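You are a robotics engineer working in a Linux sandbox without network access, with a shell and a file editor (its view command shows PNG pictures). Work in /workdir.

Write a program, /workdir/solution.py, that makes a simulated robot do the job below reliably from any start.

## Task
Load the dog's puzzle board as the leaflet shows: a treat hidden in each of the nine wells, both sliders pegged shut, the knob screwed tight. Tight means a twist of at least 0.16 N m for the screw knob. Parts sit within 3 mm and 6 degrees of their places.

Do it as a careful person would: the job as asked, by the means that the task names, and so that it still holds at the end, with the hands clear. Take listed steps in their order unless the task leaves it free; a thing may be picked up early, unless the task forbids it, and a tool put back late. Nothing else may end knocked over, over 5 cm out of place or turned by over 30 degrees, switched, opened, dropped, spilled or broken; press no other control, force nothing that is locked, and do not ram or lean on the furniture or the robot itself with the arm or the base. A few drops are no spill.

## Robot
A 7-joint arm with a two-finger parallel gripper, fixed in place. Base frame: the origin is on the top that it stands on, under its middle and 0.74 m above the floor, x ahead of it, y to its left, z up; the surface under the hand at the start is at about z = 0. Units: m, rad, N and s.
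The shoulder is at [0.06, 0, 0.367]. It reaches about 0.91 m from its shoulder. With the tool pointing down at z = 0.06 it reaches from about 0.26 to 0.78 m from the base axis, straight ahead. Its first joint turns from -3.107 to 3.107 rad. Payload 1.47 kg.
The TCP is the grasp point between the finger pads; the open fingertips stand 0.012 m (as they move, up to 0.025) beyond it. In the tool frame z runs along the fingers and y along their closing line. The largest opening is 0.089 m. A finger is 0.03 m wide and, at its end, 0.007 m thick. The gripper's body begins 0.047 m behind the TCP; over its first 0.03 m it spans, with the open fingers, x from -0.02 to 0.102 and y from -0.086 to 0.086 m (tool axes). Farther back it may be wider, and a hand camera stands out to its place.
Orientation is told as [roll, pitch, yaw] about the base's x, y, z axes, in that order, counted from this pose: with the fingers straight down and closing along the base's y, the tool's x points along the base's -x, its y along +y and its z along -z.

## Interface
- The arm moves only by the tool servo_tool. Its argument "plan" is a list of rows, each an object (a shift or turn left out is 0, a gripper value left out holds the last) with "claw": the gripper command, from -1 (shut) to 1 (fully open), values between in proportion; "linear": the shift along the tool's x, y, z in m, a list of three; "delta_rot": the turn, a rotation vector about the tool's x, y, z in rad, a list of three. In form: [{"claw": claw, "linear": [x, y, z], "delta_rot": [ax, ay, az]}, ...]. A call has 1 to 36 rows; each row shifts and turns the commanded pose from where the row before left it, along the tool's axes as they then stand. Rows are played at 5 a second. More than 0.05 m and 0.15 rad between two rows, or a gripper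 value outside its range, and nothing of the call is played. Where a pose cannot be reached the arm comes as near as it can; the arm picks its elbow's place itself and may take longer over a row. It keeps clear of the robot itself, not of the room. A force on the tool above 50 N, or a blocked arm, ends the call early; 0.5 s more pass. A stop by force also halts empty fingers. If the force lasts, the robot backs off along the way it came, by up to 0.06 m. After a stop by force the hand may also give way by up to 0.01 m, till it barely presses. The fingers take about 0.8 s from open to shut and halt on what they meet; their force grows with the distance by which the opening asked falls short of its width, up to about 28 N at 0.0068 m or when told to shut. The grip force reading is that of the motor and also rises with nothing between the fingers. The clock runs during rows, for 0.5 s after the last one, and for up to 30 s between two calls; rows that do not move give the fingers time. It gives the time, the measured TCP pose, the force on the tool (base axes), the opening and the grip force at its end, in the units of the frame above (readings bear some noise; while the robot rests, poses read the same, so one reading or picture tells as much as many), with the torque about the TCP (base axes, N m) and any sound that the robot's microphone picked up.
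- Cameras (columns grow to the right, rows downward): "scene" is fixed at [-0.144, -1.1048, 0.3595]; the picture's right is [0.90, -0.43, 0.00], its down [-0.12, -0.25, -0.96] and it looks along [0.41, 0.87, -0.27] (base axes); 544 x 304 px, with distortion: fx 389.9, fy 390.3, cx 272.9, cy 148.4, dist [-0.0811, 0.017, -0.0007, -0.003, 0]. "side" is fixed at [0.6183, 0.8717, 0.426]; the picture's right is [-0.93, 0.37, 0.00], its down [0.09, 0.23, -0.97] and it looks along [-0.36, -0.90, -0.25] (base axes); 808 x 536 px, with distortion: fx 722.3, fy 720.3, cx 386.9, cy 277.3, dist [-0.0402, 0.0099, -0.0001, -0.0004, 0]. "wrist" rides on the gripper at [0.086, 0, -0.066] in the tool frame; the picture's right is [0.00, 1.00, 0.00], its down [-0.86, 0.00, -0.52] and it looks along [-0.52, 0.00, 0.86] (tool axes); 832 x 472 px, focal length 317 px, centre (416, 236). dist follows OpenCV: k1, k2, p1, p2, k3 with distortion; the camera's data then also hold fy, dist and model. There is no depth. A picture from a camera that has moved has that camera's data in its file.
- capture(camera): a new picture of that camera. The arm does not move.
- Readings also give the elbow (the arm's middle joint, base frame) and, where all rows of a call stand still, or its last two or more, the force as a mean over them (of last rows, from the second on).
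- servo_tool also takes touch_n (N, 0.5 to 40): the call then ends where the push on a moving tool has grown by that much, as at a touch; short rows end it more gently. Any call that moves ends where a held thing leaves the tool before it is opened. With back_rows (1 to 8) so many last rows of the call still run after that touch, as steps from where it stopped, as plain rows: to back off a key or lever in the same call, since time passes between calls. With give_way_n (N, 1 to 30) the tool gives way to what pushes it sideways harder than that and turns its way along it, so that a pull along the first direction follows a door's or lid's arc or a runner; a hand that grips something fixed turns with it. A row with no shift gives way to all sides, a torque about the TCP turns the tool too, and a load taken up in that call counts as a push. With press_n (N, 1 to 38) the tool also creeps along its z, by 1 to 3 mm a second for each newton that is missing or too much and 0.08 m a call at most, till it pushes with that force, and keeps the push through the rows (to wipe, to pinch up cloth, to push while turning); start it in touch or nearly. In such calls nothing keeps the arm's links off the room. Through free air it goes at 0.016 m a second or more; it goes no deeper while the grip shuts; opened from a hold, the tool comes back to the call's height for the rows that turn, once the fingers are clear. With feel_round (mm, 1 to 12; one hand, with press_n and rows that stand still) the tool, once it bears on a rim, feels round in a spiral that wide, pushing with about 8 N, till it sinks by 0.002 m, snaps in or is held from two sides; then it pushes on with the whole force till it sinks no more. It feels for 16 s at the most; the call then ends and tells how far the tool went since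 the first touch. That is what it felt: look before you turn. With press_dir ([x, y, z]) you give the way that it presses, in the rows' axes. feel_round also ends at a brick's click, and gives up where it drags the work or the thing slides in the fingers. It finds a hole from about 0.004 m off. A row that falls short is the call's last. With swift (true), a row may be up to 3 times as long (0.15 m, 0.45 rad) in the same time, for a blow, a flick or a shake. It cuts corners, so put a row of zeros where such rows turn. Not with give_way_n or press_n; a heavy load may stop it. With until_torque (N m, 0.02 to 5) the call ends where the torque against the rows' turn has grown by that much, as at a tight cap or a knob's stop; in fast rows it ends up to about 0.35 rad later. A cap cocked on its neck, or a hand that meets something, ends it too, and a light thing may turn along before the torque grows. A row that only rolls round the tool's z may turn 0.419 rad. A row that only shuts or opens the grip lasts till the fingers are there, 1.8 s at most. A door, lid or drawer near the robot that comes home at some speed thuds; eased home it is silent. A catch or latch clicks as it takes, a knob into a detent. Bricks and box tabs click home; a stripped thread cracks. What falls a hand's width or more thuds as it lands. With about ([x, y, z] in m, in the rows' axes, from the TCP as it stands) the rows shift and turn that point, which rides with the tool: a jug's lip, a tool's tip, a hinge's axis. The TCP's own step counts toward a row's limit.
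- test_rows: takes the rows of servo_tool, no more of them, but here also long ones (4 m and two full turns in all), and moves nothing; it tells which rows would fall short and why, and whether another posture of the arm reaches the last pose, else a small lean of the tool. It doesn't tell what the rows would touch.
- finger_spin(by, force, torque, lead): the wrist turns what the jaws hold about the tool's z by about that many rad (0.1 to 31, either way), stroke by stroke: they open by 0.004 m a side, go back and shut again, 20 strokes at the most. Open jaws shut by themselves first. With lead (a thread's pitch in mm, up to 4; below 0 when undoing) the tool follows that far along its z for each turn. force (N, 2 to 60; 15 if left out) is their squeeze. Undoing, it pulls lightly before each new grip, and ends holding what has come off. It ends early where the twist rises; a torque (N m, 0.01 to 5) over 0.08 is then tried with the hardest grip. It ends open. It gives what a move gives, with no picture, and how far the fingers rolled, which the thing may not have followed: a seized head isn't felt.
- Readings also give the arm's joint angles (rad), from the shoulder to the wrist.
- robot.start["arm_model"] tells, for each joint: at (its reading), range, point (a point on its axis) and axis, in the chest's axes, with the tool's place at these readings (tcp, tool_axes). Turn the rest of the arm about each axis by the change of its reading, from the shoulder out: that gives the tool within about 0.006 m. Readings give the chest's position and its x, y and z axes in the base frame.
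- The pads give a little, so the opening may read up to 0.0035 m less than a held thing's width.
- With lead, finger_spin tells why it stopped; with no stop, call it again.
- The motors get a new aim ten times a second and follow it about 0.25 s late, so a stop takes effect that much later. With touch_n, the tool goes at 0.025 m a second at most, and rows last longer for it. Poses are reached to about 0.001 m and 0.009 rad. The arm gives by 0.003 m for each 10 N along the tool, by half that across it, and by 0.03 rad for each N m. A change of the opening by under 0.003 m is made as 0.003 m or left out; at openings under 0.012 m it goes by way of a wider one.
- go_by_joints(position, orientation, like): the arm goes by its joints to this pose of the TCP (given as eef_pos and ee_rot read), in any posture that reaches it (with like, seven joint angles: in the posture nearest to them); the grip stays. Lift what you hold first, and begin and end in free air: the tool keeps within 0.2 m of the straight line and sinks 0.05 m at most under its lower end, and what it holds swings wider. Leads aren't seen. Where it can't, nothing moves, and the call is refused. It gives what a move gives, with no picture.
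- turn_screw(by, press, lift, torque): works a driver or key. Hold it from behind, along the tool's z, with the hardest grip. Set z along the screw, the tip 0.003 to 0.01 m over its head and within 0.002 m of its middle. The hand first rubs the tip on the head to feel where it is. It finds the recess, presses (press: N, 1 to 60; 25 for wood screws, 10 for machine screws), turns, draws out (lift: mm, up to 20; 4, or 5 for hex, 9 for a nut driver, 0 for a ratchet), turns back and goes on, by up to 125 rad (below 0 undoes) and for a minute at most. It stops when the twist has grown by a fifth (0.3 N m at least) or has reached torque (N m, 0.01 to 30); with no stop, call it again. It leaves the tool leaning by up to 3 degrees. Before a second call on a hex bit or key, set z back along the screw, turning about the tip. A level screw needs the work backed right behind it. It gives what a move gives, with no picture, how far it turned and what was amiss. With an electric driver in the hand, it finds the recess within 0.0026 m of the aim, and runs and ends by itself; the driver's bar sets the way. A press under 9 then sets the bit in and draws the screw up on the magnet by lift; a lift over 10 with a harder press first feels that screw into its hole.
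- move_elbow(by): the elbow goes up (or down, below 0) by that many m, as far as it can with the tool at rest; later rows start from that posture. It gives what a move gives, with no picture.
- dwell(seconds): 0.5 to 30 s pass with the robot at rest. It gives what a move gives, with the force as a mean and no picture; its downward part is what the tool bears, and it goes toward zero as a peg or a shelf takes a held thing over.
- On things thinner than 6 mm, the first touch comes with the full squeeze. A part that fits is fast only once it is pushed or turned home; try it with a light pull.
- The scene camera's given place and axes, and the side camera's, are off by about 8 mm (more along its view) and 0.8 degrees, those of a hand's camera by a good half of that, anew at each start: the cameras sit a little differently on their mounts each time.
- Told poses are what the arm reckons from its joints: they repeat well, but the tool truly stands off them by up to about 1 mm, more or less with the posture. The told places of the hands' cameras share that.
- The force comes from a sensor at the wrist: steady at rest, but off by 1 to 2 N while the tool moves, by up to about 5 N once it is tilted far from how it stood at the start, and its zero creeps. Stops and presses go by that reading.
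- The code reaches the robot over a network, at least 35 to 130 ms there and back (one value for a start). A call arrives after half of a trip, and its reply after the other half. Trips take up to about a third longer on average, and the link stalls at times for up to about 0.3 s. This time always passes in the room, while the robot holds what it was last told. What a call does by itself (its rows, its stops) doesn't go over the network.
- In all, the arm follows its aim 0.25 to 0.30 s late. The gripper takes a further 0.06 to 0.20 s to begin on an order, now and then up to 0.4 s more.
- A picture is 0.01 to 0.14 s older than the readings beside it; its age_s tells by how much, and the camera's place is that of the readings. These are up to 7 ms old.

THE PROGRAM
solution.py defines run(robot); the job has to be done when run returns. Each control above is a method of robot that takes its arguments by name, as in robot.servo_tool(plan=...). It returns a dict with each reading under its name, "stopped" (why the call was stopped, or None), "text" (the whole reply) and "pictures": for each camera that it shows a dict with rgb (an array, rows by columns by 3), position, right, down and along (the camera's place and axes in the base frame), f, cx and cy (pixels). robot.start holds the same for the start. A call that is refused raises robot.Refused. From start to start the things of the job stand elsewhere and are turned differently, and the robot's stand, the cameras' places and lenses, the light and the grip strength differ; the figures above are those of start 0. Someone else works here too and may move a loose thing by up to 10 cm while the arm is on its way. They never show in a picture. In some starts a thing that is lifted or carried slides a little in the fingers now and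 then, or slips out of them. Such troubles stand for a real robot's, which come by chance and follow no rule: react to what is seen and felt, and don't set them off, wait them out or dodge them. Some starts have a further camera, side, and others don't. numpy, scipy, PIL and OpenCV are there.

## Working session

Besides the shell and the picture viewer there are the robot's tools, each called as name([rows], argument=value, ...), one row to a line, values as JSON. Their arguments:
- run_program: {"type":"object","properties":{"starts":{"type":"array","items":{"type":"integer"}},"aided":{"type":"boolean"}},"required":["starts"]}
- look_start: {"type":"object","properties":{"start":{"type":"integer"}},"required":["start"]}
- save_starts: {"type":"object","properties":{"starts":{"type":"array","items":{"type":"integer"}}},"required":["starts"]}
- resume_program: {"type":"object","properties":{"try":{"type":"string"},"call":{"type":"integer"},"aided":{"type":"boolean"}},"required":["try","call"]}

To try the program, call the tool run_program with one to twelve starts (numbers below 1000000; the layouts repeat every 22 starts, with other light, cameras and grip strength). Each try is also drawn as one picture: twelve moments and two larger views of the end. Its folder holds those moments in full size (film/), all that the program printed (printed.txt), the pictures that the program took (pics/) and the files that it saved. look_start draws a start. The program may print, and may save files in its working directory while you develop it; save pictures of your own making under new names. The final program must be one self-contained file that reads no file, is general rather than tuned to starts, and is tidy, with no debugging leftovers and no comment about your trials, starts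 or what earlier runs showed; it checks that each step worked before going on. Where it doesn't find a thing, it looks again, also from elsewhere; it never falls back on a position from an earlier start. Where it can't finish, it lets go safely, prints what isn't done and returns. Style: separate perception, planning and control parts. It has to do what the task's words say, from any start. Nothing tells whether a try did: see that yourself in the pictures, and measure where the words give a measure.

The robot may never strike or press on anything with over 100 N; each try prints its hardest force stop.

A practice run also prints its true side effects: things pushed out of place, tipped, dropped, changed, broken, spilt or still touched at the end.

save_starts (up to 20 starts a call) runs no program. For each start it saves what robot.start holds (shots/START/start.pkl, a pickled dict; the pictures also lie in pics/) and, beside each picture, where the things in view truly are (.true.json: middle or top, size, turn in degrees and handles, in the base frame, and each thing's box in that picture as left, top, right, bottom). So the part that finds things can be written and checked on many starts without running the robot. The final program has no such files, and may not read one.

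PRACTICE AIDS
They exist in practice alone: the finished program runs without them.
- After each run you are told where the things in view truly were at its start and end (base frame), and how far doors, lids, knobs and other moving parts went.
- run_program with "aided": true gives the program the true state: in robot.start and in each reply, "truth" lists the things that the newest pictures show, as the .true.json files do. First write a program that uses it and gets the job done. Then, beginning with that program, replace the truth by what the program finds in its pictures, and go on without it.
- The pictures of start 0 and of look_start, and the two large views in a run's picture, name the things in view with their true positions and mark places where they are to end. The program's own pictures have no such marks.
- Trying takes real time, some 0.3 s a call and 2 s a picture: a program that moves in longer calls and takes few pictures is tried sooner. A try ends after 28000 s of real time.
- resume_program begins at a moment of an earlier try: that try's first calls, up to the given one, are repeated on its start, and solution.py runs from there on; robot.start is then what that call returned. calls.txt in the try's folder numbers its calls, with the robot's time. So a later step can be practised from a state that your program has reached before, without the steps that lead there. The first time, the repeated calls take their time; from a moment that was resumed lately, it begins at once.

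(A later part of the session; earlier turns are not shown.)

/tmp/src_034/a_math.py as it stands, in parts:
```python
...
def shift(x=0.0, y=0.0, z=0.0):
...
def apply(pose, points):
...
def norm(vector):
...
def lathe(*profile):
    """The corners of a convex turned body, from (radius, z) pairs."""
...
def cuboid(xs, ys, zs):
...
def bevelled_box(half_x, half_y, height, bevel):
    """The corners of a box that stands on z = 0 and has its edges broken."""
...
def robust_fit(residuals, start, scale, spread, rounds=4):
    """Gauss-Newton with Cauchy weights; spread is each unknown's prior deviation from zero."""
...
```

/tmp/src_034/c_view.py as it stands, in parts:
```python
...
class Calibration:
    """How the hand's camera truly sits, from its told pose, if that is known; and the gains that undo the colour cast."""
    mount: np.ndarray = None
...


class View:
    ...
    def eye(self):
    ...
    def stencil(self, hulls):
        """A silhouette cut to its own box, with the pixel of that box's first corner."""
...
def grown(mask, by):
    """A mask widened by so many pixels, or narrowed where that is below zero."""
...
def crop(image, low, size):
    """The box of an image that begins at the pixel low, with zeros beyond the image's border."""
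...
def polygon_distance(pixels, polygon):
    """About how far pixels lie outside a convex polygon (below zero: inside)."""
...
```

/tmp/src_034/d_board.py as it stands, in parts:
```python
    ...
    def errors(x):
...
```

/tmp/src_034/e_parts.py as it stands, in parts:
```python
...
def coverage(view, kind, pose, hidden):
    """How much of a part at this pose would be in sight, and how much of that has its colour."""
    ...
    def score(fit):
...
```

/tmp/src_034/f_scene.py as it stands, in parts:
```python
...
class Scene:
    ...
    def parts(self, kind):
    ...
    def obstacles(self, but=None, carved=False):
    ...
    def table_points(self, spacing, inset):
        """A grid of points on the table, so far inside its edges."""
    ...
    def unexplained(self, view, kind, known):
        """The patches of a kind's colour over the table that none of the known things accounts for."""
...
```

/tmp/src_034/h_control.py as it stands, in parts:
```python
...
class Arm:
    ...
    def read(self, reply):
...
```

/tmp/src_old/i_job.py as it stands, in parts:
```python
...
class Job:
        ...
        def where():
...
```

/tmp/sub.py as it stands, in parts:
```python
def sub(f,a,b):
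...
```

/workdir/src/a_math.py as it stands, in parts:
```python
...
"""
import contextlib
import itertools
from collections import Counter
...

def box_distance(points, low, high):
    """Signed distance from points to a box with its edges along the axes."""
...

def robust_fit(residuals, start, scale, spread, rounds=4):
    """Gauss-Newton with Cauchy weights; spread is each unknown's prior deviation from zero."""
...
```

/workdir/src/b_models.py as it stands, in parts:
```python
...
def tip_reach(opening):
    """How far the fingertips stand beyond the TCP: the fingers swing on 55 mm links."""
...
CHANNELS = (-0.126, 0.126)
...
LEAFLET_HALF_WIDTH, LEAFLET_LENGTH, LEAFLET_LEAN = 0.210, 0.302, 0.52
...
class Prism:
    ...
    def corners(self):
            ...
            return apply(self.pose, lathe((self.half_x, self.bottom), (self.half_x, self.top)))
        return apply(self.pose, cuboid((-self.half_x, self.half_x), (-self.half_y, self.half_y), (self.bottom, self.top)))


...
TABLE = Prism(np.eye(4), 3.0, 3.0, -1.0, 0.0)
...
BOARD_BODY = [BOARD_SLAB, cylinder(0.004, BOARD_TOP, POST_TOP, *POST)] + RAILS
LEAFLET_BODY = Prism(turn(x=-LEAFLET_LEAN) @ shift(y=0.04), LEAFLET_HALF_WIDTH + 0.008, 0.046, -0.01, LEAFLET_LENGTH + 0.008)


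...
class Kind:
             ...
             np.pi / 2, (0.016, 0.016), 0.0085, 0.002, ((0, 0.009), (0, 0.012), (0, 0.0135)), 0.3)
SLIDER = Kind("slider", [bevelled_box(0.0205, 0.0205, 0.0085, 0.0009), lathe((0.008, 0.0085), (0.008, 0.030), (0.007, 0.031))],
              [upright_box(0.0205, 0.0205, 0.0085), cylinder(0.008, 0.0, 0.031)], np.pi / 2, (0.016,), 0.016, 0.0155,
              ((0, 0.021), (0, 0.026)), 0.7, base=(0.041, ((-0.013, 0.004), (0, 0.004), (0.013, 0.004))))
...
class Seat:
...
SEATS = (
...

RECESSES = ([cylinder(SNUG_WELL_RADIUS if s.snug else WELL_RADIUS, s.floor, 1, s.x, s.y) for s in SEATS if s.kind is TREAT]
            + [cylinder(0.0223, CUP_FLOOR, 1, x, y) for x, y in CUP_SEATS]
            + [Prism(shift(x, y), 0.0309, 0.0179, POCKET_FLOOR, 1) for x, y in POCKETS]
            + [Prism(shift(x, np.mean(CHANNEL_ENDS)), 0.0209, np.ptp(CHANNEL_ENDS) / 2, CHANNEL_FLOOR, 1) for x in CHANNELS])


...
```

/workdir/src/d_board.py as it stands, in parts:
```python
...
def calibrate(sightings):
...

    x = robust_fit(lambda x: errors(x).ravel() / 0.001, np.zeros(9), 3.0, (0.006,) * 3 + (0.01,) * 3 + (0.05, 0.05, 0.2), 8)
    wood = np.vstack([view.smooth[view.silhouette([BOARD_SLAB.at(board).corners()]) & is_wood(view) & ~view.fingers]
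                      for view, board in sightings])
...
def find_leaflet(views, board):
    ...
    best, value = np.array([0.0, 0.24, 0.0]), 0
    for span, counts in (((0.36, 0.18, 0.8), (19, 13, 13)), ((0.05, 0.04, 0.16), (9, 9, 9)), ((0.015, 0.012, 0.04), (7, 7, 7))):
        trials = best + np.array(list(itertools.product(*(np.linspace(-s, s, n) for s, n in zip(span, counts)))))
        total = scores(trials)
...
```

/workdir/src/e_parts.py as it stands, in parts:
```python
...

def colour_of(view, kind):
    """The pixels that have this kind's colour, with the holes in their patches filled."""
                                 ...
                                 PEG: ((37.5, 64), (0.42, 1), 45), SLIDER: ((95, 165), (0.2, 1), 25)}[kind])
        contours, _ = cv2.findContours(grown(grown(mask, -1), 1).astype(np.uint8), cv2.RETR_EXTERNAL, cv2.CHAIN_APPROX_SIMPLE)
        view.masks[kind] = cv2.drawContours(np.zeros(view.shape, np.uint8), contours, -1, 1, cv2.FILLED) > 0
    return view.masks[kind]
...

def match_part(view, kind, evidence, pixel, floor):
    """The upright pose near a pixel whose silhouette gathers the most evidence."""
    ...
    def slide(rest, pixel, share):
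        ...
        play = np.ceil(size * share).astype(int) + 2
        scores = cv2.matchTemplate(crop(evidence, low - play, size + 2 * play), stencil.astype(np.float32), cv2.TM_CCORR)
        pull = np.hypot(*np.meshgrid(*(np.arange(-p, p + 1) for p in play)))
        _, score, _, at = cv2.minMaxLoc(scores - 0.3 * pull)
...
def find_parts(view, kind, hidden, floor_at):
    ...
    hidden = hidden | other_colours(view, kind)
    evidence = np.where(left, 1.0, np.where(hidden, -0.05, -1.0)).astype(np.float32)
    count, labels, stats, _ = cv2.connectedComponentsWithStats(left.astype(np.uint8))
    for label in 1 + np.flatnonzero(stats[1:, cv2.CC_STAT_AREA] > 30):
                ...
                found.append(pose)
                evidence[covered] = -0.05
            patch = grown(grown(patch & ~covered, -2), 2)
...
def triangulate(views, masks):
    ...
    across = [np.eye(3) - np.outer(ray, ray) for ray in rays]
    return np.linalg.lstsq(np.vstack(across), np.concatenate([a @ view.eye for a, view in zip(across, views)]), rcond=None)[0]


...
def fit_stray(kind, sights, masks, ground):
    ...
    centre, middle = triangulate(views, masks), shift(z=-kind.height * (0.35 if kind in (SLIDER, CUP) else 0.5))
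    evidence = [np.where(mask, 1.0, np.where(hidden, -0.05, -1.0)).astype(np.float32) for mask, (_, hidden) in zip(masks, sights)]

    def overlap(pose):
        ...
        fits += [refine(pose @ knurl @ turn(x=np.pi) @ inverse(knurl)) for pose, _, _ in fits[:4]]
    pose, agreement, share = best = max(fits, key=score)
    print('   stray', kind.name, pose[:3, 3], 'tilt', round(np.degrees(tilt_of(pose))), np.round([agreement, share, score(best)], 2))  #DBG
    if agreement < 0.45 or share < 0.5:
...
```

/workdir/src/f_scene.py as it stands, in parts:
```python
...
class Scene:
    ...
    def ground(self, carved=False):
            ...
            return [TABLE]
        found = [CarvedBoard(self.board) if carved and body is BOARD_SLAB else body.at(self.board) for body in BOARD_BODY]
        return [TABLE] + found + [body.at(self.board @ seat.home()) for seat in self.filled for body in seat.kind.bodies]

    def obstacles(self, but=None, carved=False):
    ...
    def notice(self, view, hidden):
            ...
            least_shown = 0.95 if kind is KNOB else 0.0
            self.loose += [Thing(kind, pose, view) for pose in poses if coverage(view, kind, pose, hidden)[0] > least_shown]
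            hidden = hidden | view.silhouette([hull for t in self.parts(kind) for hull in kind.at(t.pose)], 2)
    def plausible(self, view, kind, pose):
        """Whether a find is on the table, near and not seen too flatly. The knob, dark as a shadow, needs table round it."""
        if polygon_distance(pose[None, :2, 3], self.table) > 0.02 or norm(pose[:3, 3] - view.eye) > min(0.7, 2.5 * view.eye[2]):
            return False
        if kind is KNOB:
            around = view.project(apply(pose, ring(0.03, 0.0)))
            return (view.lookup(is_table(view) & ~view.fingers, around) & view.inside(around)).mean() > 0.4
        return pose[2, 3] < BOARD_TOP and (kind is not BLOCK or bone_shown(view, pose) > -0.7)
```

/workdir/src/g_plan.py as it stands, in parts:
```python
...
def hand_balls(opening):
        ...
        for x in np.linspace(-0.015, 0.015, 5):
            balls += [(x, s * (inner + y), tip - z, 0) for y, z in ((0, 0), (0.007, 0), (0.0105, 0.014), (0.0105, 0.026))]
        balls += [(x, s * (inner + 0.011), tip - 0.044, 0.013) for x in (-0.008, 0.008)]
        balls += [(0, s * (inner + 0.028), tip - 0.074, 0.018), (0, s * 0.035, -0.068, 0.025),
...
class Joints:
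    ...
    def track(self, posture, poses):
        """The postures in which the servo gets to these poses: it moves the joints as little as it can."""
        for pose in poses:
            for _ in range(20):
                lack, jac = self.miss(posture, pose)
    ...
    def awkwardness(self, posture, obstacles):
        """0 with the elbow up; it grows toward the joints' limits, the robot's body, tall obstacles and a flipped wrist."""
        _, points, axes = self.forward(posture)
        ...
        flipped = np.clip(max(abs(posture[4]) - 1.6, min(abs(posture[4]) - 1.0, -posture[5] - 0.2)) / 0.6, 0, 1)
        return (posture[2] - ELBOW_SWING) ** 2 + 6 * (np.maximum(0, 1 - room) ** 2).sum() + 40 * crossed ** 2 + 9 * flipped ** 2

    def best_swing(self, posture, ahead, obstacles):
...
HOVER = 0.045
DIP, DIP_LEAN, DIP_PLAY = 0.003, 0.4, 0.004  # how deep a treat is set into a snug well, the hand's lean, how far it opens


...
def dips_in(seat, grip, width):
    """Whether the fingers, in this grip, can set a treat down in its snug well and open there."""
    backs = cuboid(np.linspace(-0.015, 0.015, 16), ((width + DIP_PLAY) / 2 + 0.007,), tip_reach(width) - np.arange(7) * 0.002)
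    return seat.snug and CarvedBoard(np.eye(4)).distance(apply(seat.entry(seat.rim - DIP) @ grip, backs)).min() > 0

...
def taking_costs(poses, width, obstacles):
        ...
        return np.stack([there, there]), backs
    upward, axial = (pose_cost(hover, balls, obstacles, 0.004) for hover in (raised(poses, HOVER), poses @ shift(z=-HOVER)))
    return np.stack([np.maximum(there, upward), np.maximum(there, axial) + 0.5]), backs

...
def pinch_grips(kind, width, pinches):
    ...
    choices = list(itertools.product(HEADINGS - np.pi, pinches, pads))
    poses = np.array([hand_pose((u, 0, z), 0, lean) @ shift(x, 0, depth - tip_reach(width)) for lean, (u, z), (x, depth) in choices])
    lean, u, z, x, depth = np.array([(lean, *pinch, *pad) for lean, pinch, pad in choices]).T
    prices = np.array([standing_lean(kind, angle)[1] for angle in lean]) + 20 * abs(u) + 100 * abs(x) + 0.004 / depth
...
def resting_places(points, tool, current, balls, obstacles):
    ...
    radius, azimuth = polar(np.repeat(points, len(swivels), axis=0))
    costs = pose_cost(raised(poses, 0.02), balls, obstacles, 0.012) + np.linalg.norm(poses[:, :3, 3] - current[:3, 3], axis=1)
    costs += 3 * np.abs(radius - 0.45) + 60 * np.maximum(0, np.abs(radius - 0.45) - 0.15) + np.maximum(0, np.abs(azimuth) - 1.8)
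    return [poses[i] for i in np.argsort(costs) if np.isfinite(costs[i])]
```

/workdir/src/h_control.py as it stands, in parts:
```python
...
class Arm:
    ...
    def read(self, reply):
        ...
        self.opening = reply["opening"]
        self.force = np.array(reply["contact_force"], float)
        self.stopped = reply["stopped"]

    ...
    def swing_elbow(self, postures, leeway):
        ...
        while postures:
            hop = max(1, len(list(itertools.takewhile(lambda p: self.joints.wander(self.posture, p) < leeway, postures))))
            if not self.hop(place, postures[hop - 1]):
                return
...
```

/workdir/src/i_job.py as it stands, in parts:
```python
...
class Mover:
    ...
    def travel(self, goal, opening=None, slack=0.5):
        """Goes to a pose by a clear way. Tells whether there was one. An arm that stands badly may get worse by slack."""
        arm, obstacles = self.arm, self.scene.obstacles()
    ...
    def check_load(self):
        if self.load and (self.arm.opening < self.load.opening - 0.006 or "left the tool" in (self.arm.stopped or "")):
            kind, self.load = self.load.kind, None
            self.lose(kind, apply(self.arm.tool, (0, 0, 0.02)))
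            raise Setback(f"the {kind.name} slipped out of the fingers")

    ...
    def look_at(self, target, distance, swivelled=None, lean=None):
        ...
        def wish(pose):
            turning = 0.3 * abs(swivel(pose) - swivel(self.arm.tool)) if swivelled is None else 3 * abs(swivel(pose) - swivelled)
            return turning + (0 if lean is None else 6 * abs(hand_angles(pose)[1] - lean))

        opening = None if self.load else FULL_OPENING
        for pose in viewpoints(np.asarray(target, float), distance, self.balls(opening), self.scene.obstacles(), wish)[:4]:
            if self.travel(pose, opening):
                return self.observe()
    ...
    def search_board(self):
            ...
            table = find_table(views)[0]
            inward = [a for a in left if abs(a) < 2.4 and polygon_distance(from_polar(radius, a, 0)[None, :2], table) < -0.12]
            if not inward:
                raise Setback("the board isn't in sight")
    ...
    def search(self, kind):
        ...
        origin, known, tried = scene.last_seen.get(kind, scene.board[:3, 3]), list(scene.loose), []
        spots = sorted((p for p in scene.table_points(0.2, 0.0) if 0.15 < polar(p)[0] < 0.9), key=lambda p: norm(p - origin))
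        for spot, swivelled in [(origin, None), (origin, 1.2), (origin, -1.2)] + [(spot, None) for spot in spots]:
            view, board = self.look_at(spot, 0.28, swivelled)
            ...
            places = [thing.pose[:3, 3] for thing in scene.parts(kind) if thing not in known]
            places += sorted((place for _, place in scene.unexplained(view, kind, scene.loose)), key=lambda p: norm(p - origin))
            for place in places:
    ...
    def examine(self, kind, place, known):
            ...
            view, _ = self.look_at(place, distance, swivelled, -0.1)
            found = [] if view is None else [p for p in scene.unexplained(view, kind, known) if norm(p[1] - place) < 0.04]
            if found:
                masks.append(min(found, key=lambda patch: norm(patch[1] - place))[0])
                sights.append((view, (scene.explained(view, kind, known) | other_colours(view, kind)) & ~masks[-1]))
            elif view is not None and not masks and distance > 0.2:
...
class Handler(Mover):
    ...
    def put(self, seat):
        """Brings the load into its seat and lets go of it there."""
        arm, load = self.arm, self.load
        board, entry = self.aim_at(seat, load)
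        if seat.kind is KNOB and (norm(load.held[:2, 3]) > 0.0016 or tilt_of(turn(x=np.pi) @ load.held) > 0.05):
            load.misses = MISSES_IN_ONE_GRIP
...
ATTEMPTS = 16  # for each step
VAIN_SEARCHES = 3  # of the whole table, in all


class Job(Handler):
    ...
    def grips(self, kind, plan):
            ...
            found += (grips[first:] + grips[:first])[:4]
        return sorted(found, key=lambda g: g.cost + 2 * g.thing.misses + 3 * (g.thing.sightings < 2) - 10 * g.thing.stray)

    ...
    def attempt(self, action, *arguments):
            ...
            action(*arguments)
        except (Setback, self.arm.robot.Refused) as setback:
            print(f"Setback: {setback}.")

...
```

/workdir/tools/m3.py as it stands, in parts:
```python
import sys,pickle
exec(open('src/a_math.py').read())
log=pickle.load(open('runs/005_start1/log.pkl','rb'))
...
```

```bash
cd /workdir; cp -r src /tmp/src_039; cat > /tmp/p2.py <<'E'
exec(open('/tmp/sub.py').read())
sub('a_math.py', "import contextlib\n", "")
s=open('/workdir/src/a_math.py').read()
a=s.index('def box_distance'); b=s.index('def robust_fit')
open('/workdir/src/a_math.py','w').write(s[:a]+s[b:])

f='b_models.py'
sub(f, """        return apply(self.pose, cuboid((-self.half_x, self.half_x), (-self.half_y, self.half_y), (self.bottom, self.top)))
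""", """        xs, ys = (-self.half_x, self.half_x), (-self.half_y, self.half_y)
        return apply(self.pose, cuboid(xs, ys, (self.bottom, self.top)))
""")
sub(f, "shift(y=0.04), LEAFLET_HALF_WIDTH + 0.008, 0.046,", "shift(y=0.04),\n                     LEAFLET_HALF_WIDTH + 0.008, 0.046,")
sub(f, """SLIDER = Kind("slider", [bevelled_box(0.0205, 0.0205, 0.0085, 0.0009), lathe(""", """SLIDER = Kind("slider", [bevelled_box(0.0205, 0.0205, 0.0085, 0.0009),
                         lathe(""")
sub(f, """s.floor, 1, s.x, s.y) for s in SEATS if s.kind is TREAT]""", """s.floor, 1, s.x, s.y)
             for s in SEATS if s.kind is TREAT]""")
sub(f, """CHANNEL_FLOOR, 1) for x in CHANNELS])""", """CHANNEL_FLOOR, 1)
               for x in CHANNELS])""")

sub('c_view.py', '''"""How the hand's camera truly sits, from its told pose, if that is known; and the gains that undo the colour cast."""''',
 '''"""How the hand's camera sits off its told pose, if that is known, and the gains that undo its colour cast."""''')

f='d_board.py'
sub(f, """    x = robust_fit(lambda x: errors(x).ravel() / 0.001, np.zeros(9), 3.0, (0.006,) * 3 + (0.01,) * 3 + (0.05, 0.05, 0.2), 8)
""", """    spread = (0.006,) * 3 + (0.01,) * 3 + (0.05, 0.05, 0.2)
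    x = robust_fit(lambda x: errors(x).ravel() / 0.001, np.zeros(9), 3.0, spread, 8)
""")
sub(f, """((0.05, 0.04, 0.16), (9, 9, 9)), ((0.015,""", """((0.05, 0.04, 0.16), (9, 9, 9)),
                         ((0.015,""")

f='e_parts.py'
sub(f, """        contours, _ = cv2.findContours(grown(grown(mask, -1), 1).astype(np.uint8), cv2.RETR_EXTERNAL, cv2.CHAIN_APPROX_SIMPLE)
""", """        solid = grown(grown(mask, -1), 1).astype(np.uint8)
        contours, _ = cv2.findContours(solid, cv2.RETR_EXTERNAL, cv2.CHAIN_APPROX_SIMPLE)
""")
sub(f, """        scores = cv2.matchTemplate(crop(evidence, low - play, size + 2 * play), stencil.astype(np.float32), cv2.TM_CCORR)
""", """        window = crop(evidence, low - play, size + 2 * play)
        scores = cv2.matchTemplate(window, stencil.astype(np.float32), cv2.TM_CCORR)
""")
sub(f, """    return np.linalg.lstsq(np.vstack(across), np.concatenate([a @ view.eye for a, view in zip(across, views)]), rcond=None)[0]
""", """    offsets = np.concatenate([a @ view.eye for a, view in zip(across, views)])
    return np.linalg.lstsq(np.vstack(across), offsets, rcond=None)[0]
""")
sub(f, """    evidence = [np.where(mask, 1.0, np.where(hidden, -0.05, -1.0)).astype(np.float32) for mask, (_, hidden) in zip(masks, sights)]
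""", """    evidence = [evidence_of(mask, hidden) for mask, (_, hidden) in zip(masks, sights)]
""")
sub(f, """    evidence = np.where(left, 1.0, np.where(hidden, -0.05, -1.0)).astype(np.float32)
    count, labels, stats, _ =""", """    evidence = evidence_of(left, hidden)
    _, labels, stats, _ =""")
sub(f, """def match_part(view""", '''def evidence_of(mask, hidden):
    """How much each pixel speaks for a part being there."""
    return np.where(mask, 1.0, np.where(hidden, HIDDEN_EVIDENCE, -1.0)).astype(np.float32)


def match_part(view''')
sub(f, "evidence[covered] = -0.05", "evidence[covered] = HIDDEN_EVIDENCE")
sub(f, """def colour_of(view, kind):""", """HIDDEN_EVIDENCE = -0.05


def colour_of(view, kind):""")
sub(f, "pose, agreement, share = best = max(fits, key=score)", "pose, agreement, share = max(fits, key=score)")
sub(f, "np.round([agreement, share, score(best)], 2)", "np.round([agreement, share], 2)")

f='f_scene.py'
sub(f, """        found = [CarvedBoard(self.board) if carved and body is BOARD_SLAB else body.at(self.board) for body in BOARD_BODY]
        return [TABLE] + found + [body.at(self.board @ seat.home()) for seat in self.filled for body in seat.kind.bodies]
""", """        board = [CarvedBoard(self.board) if carved and body is BOARD_SLAB else body.at(self.board)
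                 for body in BOARD_BODY]
        seated = [body.at(self.board @ seat.home()) for seat in self.filled for body in seat.kind.bodies]
        return [TABLE] + board + seated
""")
sub(f, """for pose in poses if coverage(view, kind, pose, hidden)[0] > least_shown]""", """for pose in poses
                           if coverage(view, kind, pose, hidden)[0] > least_shown]""")
sub(f, '''        """Whether a find is on the table, near and not seen too flatly. The knob, dark as a shadow, needs table round it."""
        if polygon_distance(pose[None, :2, 3], self.table) > 0.02 or norm(pose[:3, 3] - view.eye) > min(0.7, 2.5 * view.eye[2]):
''', '''        """Whether a find is on the table, near and not seen too flatly.

        The knob, dark as a shadow, needs table round it.
        """
        far = norm(pose[:3, 3] - view.eye) > min(0.7, 2.5 * view.eye[2])
        if far or polygon_distance(pose[None, :2, 3], self.table) > 0.02:
''')

f='g_plan.py'
sub(f, """            balls += [(x, s * (inner + y), tip - z, 0) for y, z in""", """            balls += [(x, s * (inner + y), tip - z, 0)
                      for y, z in""")
sub(f, '''"""0 with the elbow up; it grows toward the joints' limits, the robot's body, tall obstacles and a flipped wrist."""''',
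 '''"""0 with the elbow up; it grows toward joint limits, the robot's body, tall obstacles and a flipped wrist."""''')
sub(f, """        return (posture[2] - ELBOW_SWING) ** 2 + 6 * (np.maximum(0, 1 - room) ** 2).sum() + 40 * crossed ** 2 + 9 * flipped ** 2
""", """        cramped = (np.maximum(0, 1 - room) ** 2).sum()
        return (posture[2] - ELBOW_SWING) ** 2 + 6 * cramped + 40 * crossed ** 2 + 9 * flipped ** 2
""")
sub(f, """DIP, DIP_LEAN, DIP_PLAY = 0.003, 0.4, 0.004  # how deep a treat is set into a snug well, the hand's lean, how far it opens
""", """DIP = 0.003  # how deep a treat is set into a snug well before the jaws open
DIP_LEAN, DIP_PLAY = 0.4, 0.004  # the hand's lean for that, and how far the jaws open
""")
sub(f, """    backs = cuboid(np.linspace(-0.015, 0.015, 16), ((width + DIP_PLAY) / 2 + 0.007,), tip_reach(width) - np.arange(7) * 0.002)
""", """    outer = (width + DIP_PLAY) / 2 + 0.007
    backs = cuboid(np.linspace(-0.015, 0.015, 16), (outer,), tip_reach(width) - np.arange(7) * 0.002)
""")
sub(f, """    upward, axial = (pose_cost(hover, balls, obstacles, 0.004) for hover in (raised(poses, HOVER), poses @ shift(z=-HOVER)))
""", """    upward = pose_cost(raised(poses, HOVER), balls, obstacles, 0.004)
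    axial = pose_cost(poses @ shift(z=-HOVER), balls, obstacles, 0.004)
""")
sub(f, """depth - tip_reach(width)) for lean, (u, z), (x, depth) in choices])""", """depth - tip_reach(width))
                      for lean, (u, z), (x, depth) in choices])""")
sub(f, """    costs = pose_cost(raised(poses, 0.02), balls, obstacles, 0.012) + np.linalg.norm(poses[:, :3, 3] - current[:3, 3], axis=1)
    costs += 3 * np.abs(radius - 0.45) + 60 * np.maximum(0, np.abs(radius - 0.45) - 0.15) + np.maximum(0, np.abs(azimuth) - 1.8)
""", """    off_middle, way = np.abs(radius - 0.45), np.linalg.norm(poses[:, :3, 3] - current[:3, 3], axis=1)
    costs = pose_cost(raised(poses, 0.02), balls, obstacles, 0.012) + way
    costs += 3 * off_middle + 60 * np.maximum(0, off_middle - 0.15) + np.maximum(0, np.abs(azimuth) - 1.8)
""")

f='h_control.py'
sub(f, """            hop = max(1, len(list(itertools.takewhile(lambda p: self.joints.wander(self.posture, p) < leeway, postures))))
""", """            within = itertools.takewhile(lambda posture: self.joints.wander(self.posture, posture) < leeway, postures)
            hop = max(1, len(list(within)))
""")
sub(f, """        self.force = np.array(reply["contact_force"], float)
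""", """        self.force = np.array(reply["contact_force"], float)  #DBG
""")

f='i_job.py'
sub(f, '''"""Goes to a pose by a clear way. Tells whether there was one. An arm that stands badly may get worse by slack."""''',
 '''"""Goes to a pose by a clear way. Tells whether there was one. A bad posture may get worse by slack."""''')
sub(f, """            turning = 0.3 * abs(swivel(pose) - swivel(self.arm.tool)) if swivelled is None else 3 * abs(swivel(pose) - swivelled)
            return turning + (0 if lean is None else 6 * abs(hand_angles(pose)[1] - lean))
""", """            weight, wanted = (0.3, swivel(self.arm.tool)) if swivelled is None else (3, swivelled)
            return weight * abs(swivel(pose) - wanted) + (0 if lean is None else 6 * abs(hand_angles(pose)[1] - lean))
""")
sub(f, """        for pose in viewpoints(np.asarray(target, float), distance, self.balls(opening), self.scene.obstacles(), wish)[:4]:
""", """        poses = viewpoints(np.asarray(target, float), distance, self.balls(opening), self.scene.obstacles(), wish)
        for pose in poses[:4]:
""")
sub(f, """            inward = [a for a in left if abs(a) < 2.4 and""", """            inward = [a for a in left
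                      if abs(a) < 2.4 and""")
sub(f, """        spots = sorted((p for p in scene.table_points(0.2, 0.0) if 0.15 < polar(p)[0] < 0.9), key=lambda p: norm(p - origin))
        for spot,""", """
        def nearest_first(places):
            return sorted(places, key=lambda place: norm(place - origin))

        spots = nearest_first(spot for spot in scene.table_points(0.2, 0.0) if 0.15 < polar(spot)[0] < 0.9)
        for spot,""")
sub(f, """places += sorted((place for _, place in scene.unexplained(view, kind, scene.loose)), key=lambda p: norm(p - origin))""",
 """places += nearest_first(place for _, place in scene.unexplained(view, kind, scene.loose))""")
sub(f, """            found = [] if view is None else [p for p in scene.unexplained(view, kind, known) if norm(p[1] - place) < 0.04]
""", """            found = [] if view is None else scene.unexplained(view, kind, known)
            found = [patch for patch in found if norm(patch[1] - place) < 0.04]
""")
sub(f, """        found = []
        for thing in self.scene.parts(kind):
            grips = plan(thing)
""", """        def rank(grip):
            return grip.cost + 2 * grip.thing.misses + 3 * (grip.thing.sightings < 2) - 10 * grip.thing.stray

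        found = []
        for thing in self.scene.parts(kind):
            grips = plan(thing)
""")
sub(f, """key=lambda g: g.cost + 2 * g.thing.misses + 3 * (g.thing.sightings < 2) - 10 * g.thing.stray)""", "key=rank)")
sub(f, """        arm, load = self.arm, self.load
        board, entry = self.aim_at(seat, load)
""", """        load = self.load
        board, entry = self.aim_at(seat, load)
""")
sub(f, """        except (Setback, self.arm.robot.Refused) as setback:
""", """        except (Setback, self.arm.robot.Refused, *FAILED_FITS) as setback:
""")
sub(f, """VAIN_SEARCHES = 3  # of the whole table, in all
""", """VAIN_SEARCHES = 3  # of the whole table, in all
FAILED_FITS = (ValueError, cv2.error)  # what a fit to a useless picture may raise
""")
E
python3 /tmp/p2.py && tools/build.sh final && python3 /tmp/lint.py; sed -n '/^def run/,$p' solution.py; cat tools/devtail.py
```

```text
2554 solution.py
once: []
attrs: set()
Counter({115: 49, 120: 7})
def run(robot):
    job = Job(robot)
    job.work()
    job.clear_off()
    print(f"Not done: {', '.join(job.undone())}." if job.undone() else "Done: the board is loaded.")


# ---- development only ----
import pickle as _pickle, time as _time, traceback as _tb, os as _os, builtins as _b
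np.set_printoptions(suppress=True, linewidth=200, precision=3)
_run = run
_LOG, _JOB, _STATES, _RESUME, _HOOK, _MOVES = [], [], {}, [], [], []
_look = Arm.look
def _logged_look(self):
    v = _look(self)
    c = self.calibration
    _LOG.append(dict(told=v.told, fix=c and (c.mount, c.gains), opening=self.opening, focal=v.focal, jpg=cv2.imencode('.png', v.rgb)[1], clock=self.reply['clock'], call=self.robot.n, truth=self.robot.truth,
                     board=getattr(_JOB[0].scene, 'board', None) if _JOB else None, state=_state()))
    return v
Arm.look = _logged_look
def _state():
    if not _JOB: return None
    j = _JOB[0]; s = j.scene; c = j.arm.calibration
    return dict(shut=[SEATS.index(x) for x in j.shut], tight=j.tight, lost=j.lost and KINDS.index(j.lost) + 1, fix=c and (c.mount, c.gains), bias=j.arm.bias, board=s.board, leaflet=s.leaflet, wall=s.wall and s.wall.pose, table=s.table, filled=[SEATS.index(x) for x in s.filled],
                loose=[(KINDS.index(t.kind), t.pose, t.misses, t.stray, t.sightings) for t in s.loose], last={KINDS.index(k): p for k, p in s.last_seen.items()},
                load=j.load and (KINDS.index(j.load.kind), j.load.held, j.load.opening), over=[(v.rgb, v.told, v.focal, v.opening) for v in s.overviews])
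def _restore(j, d):
    s = j.scene; j.arm.calibration = Calibration(*d['fix']); j.arm.bias = d['bias']; j.arm.read(j.arm.reply)
    s.board, s.leaflet, s.table = d['board'], d['leaflet'], d['table']
    s.wall = None if d['wall'] is None else Prism(d['wall'], 3.0, 0.5, 0.0, 2.0)
    s.filled = [SEATS[i] for i in d['filled']]; s.loose = [Thing(KINDS[k], p, None, *m) for k, p, *m in d['loose']]
    s.last_seen = {KINDS[k]: p for k, p in d['last'].items()}
    j.shut = [SEATS[i] for i in d.get('shut', [k for k in d['filled'] if k in (9, 10)])]
    j.tight = d.get('tight', len(d['filled']) > 15); j.lost = d['lost'] and KINDS[d['lost'] - 1]
    j.load = d['load'] and Load(KINDS[d['load'][0]], *d['load'][1:])
    s.overviews = [View(dict(rgb=r, right=T[:3, 0], down=T[:3, 1], along=T[:3, 2], position=T[:3, 3], f=f[0], cx=416., cy=236.), o, j.arm.calibration) for r, T, f, o in d['over']]
_init = Job.__init__
def _logged_init(self, robot):
    _init(self, robot); _JOB.append(self)
    if robot.start['clock'] > 0:
        here = np.array(robot.start['eef_pos'])
        for r in _RESUME:
            S = _pickle.load(open(f'/workdir/runs/{r}/states.pkl', 'rb'))
            hit = [d for d in S.values() if abs(d['clock'] - robot.start['clock']) < 0.3 and norm(d['eef'] - here) < 0.002]
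            if hit: _restore(self, hit[-1]); break
        else: raise RuntimeError('no state to resume')
Job.__init__ = _logged_init
class _Spy:
    def __init__(s, r):
        s.r = r; s.start = r.start; s.Refused = r.Refused; s.n = 0; s.f = open('trace.txt', 'w'); s.truth = None; s.last = r.start
    def __getattr__(s, name):
        def call(**k):
            if _JOB: _STATES[s.n] = dict(_state(), clock=s.last['clock'], eef=np.array(s.last['eef_pos']))
            for h in _HOOK: h(s, name, k)
            s.n += 1; before = s.last
            try: r = getattr(s.r, name)(**k)
            except s.r.Refused as e:
                s.f.write(f'{s.n} {name} REFUSED {e}\n'); s.f.flush(); raise
            s.truth = r.get('truth')
            if name in ('servo_tool', 'go_by_joints'): _MOVES.append(dict(n=s.n, name=name, k=k, q0=before['joint angles'], q1=r['joint angles'], t=r['clock'] - before['clock'], stopped=r['stopped'], p0=(before['eef_pos'], before['ee_rot']), p1=(r['eef_pos'], r['ee_rot'])))
            if 'eef_pos' in r: s.last = r
            a = {x: (len(y) if x == 'plan' else y) for x, y in k.items() if x != 'press_dir'}
            if 'plan' in k and 'claw' in k['plan'][0]: a['claw'] = round(k['plan'][0]['claw'], 2)
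            t = ' | '.join(l for l in r['text'].split('\n') if not l.startswith(('chest', 'elbow', 'joints allow')))
            s.f.write(f"{s.n} {name} {a} -> {'pic %d %s' % (len(_LOG), r.get('opening')) if name == 'capture' else t}\n"); s.f.flush()
            return r
        return call
if _os.path.exists('/workdir/dev.py'): exec(open('/workdir/dev.py').read())
def run(robot):
    spy = _Spy(robot); t0 = _time.time(); c0 = _time.process_time(); shown = []
    lf = open('log.txt', 'w')
    def p(*a):
        line = f'[{spy.n} p{len(_LOG) - 1}] ' + ' '.join(map(str, a))
        lf.write(line + '\n'); lf.flush(); spy.f.write('### ' + line + '\n')
        if str(a[0]).startswith(('SETBACK', 'Setback', 'Not done', 'Done', 'Stopped')):
            shown.append(1)
            if len(shown) < 9 or 'one' in str(a[0])[:8]: _b.print(line[:110])
    globals()['print'] = p
    try: _run(spy)
    except Exception: _b.print(_tb.format_exc()[-900:])
    finally:
        _pickle.dump(_LOG, open('views.pkl', 'wb')); _pickle.dump(_STATES, open('states.pkl', 'wb')); _pickle.dump((_MOVES, {k: robot.start.get(k) for k in ('arm_model', 'chest position')}), open('moves.pkl', 'wb'))
        if 'hardest press' in spy.last['text']: _b.print('ARM PRESSED', spy.last['text'].split('hardest press')[1][:50])
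        _b.print('real', round(_time.time() - t0), 'cpu', round(_time.process_time() - c0))
```

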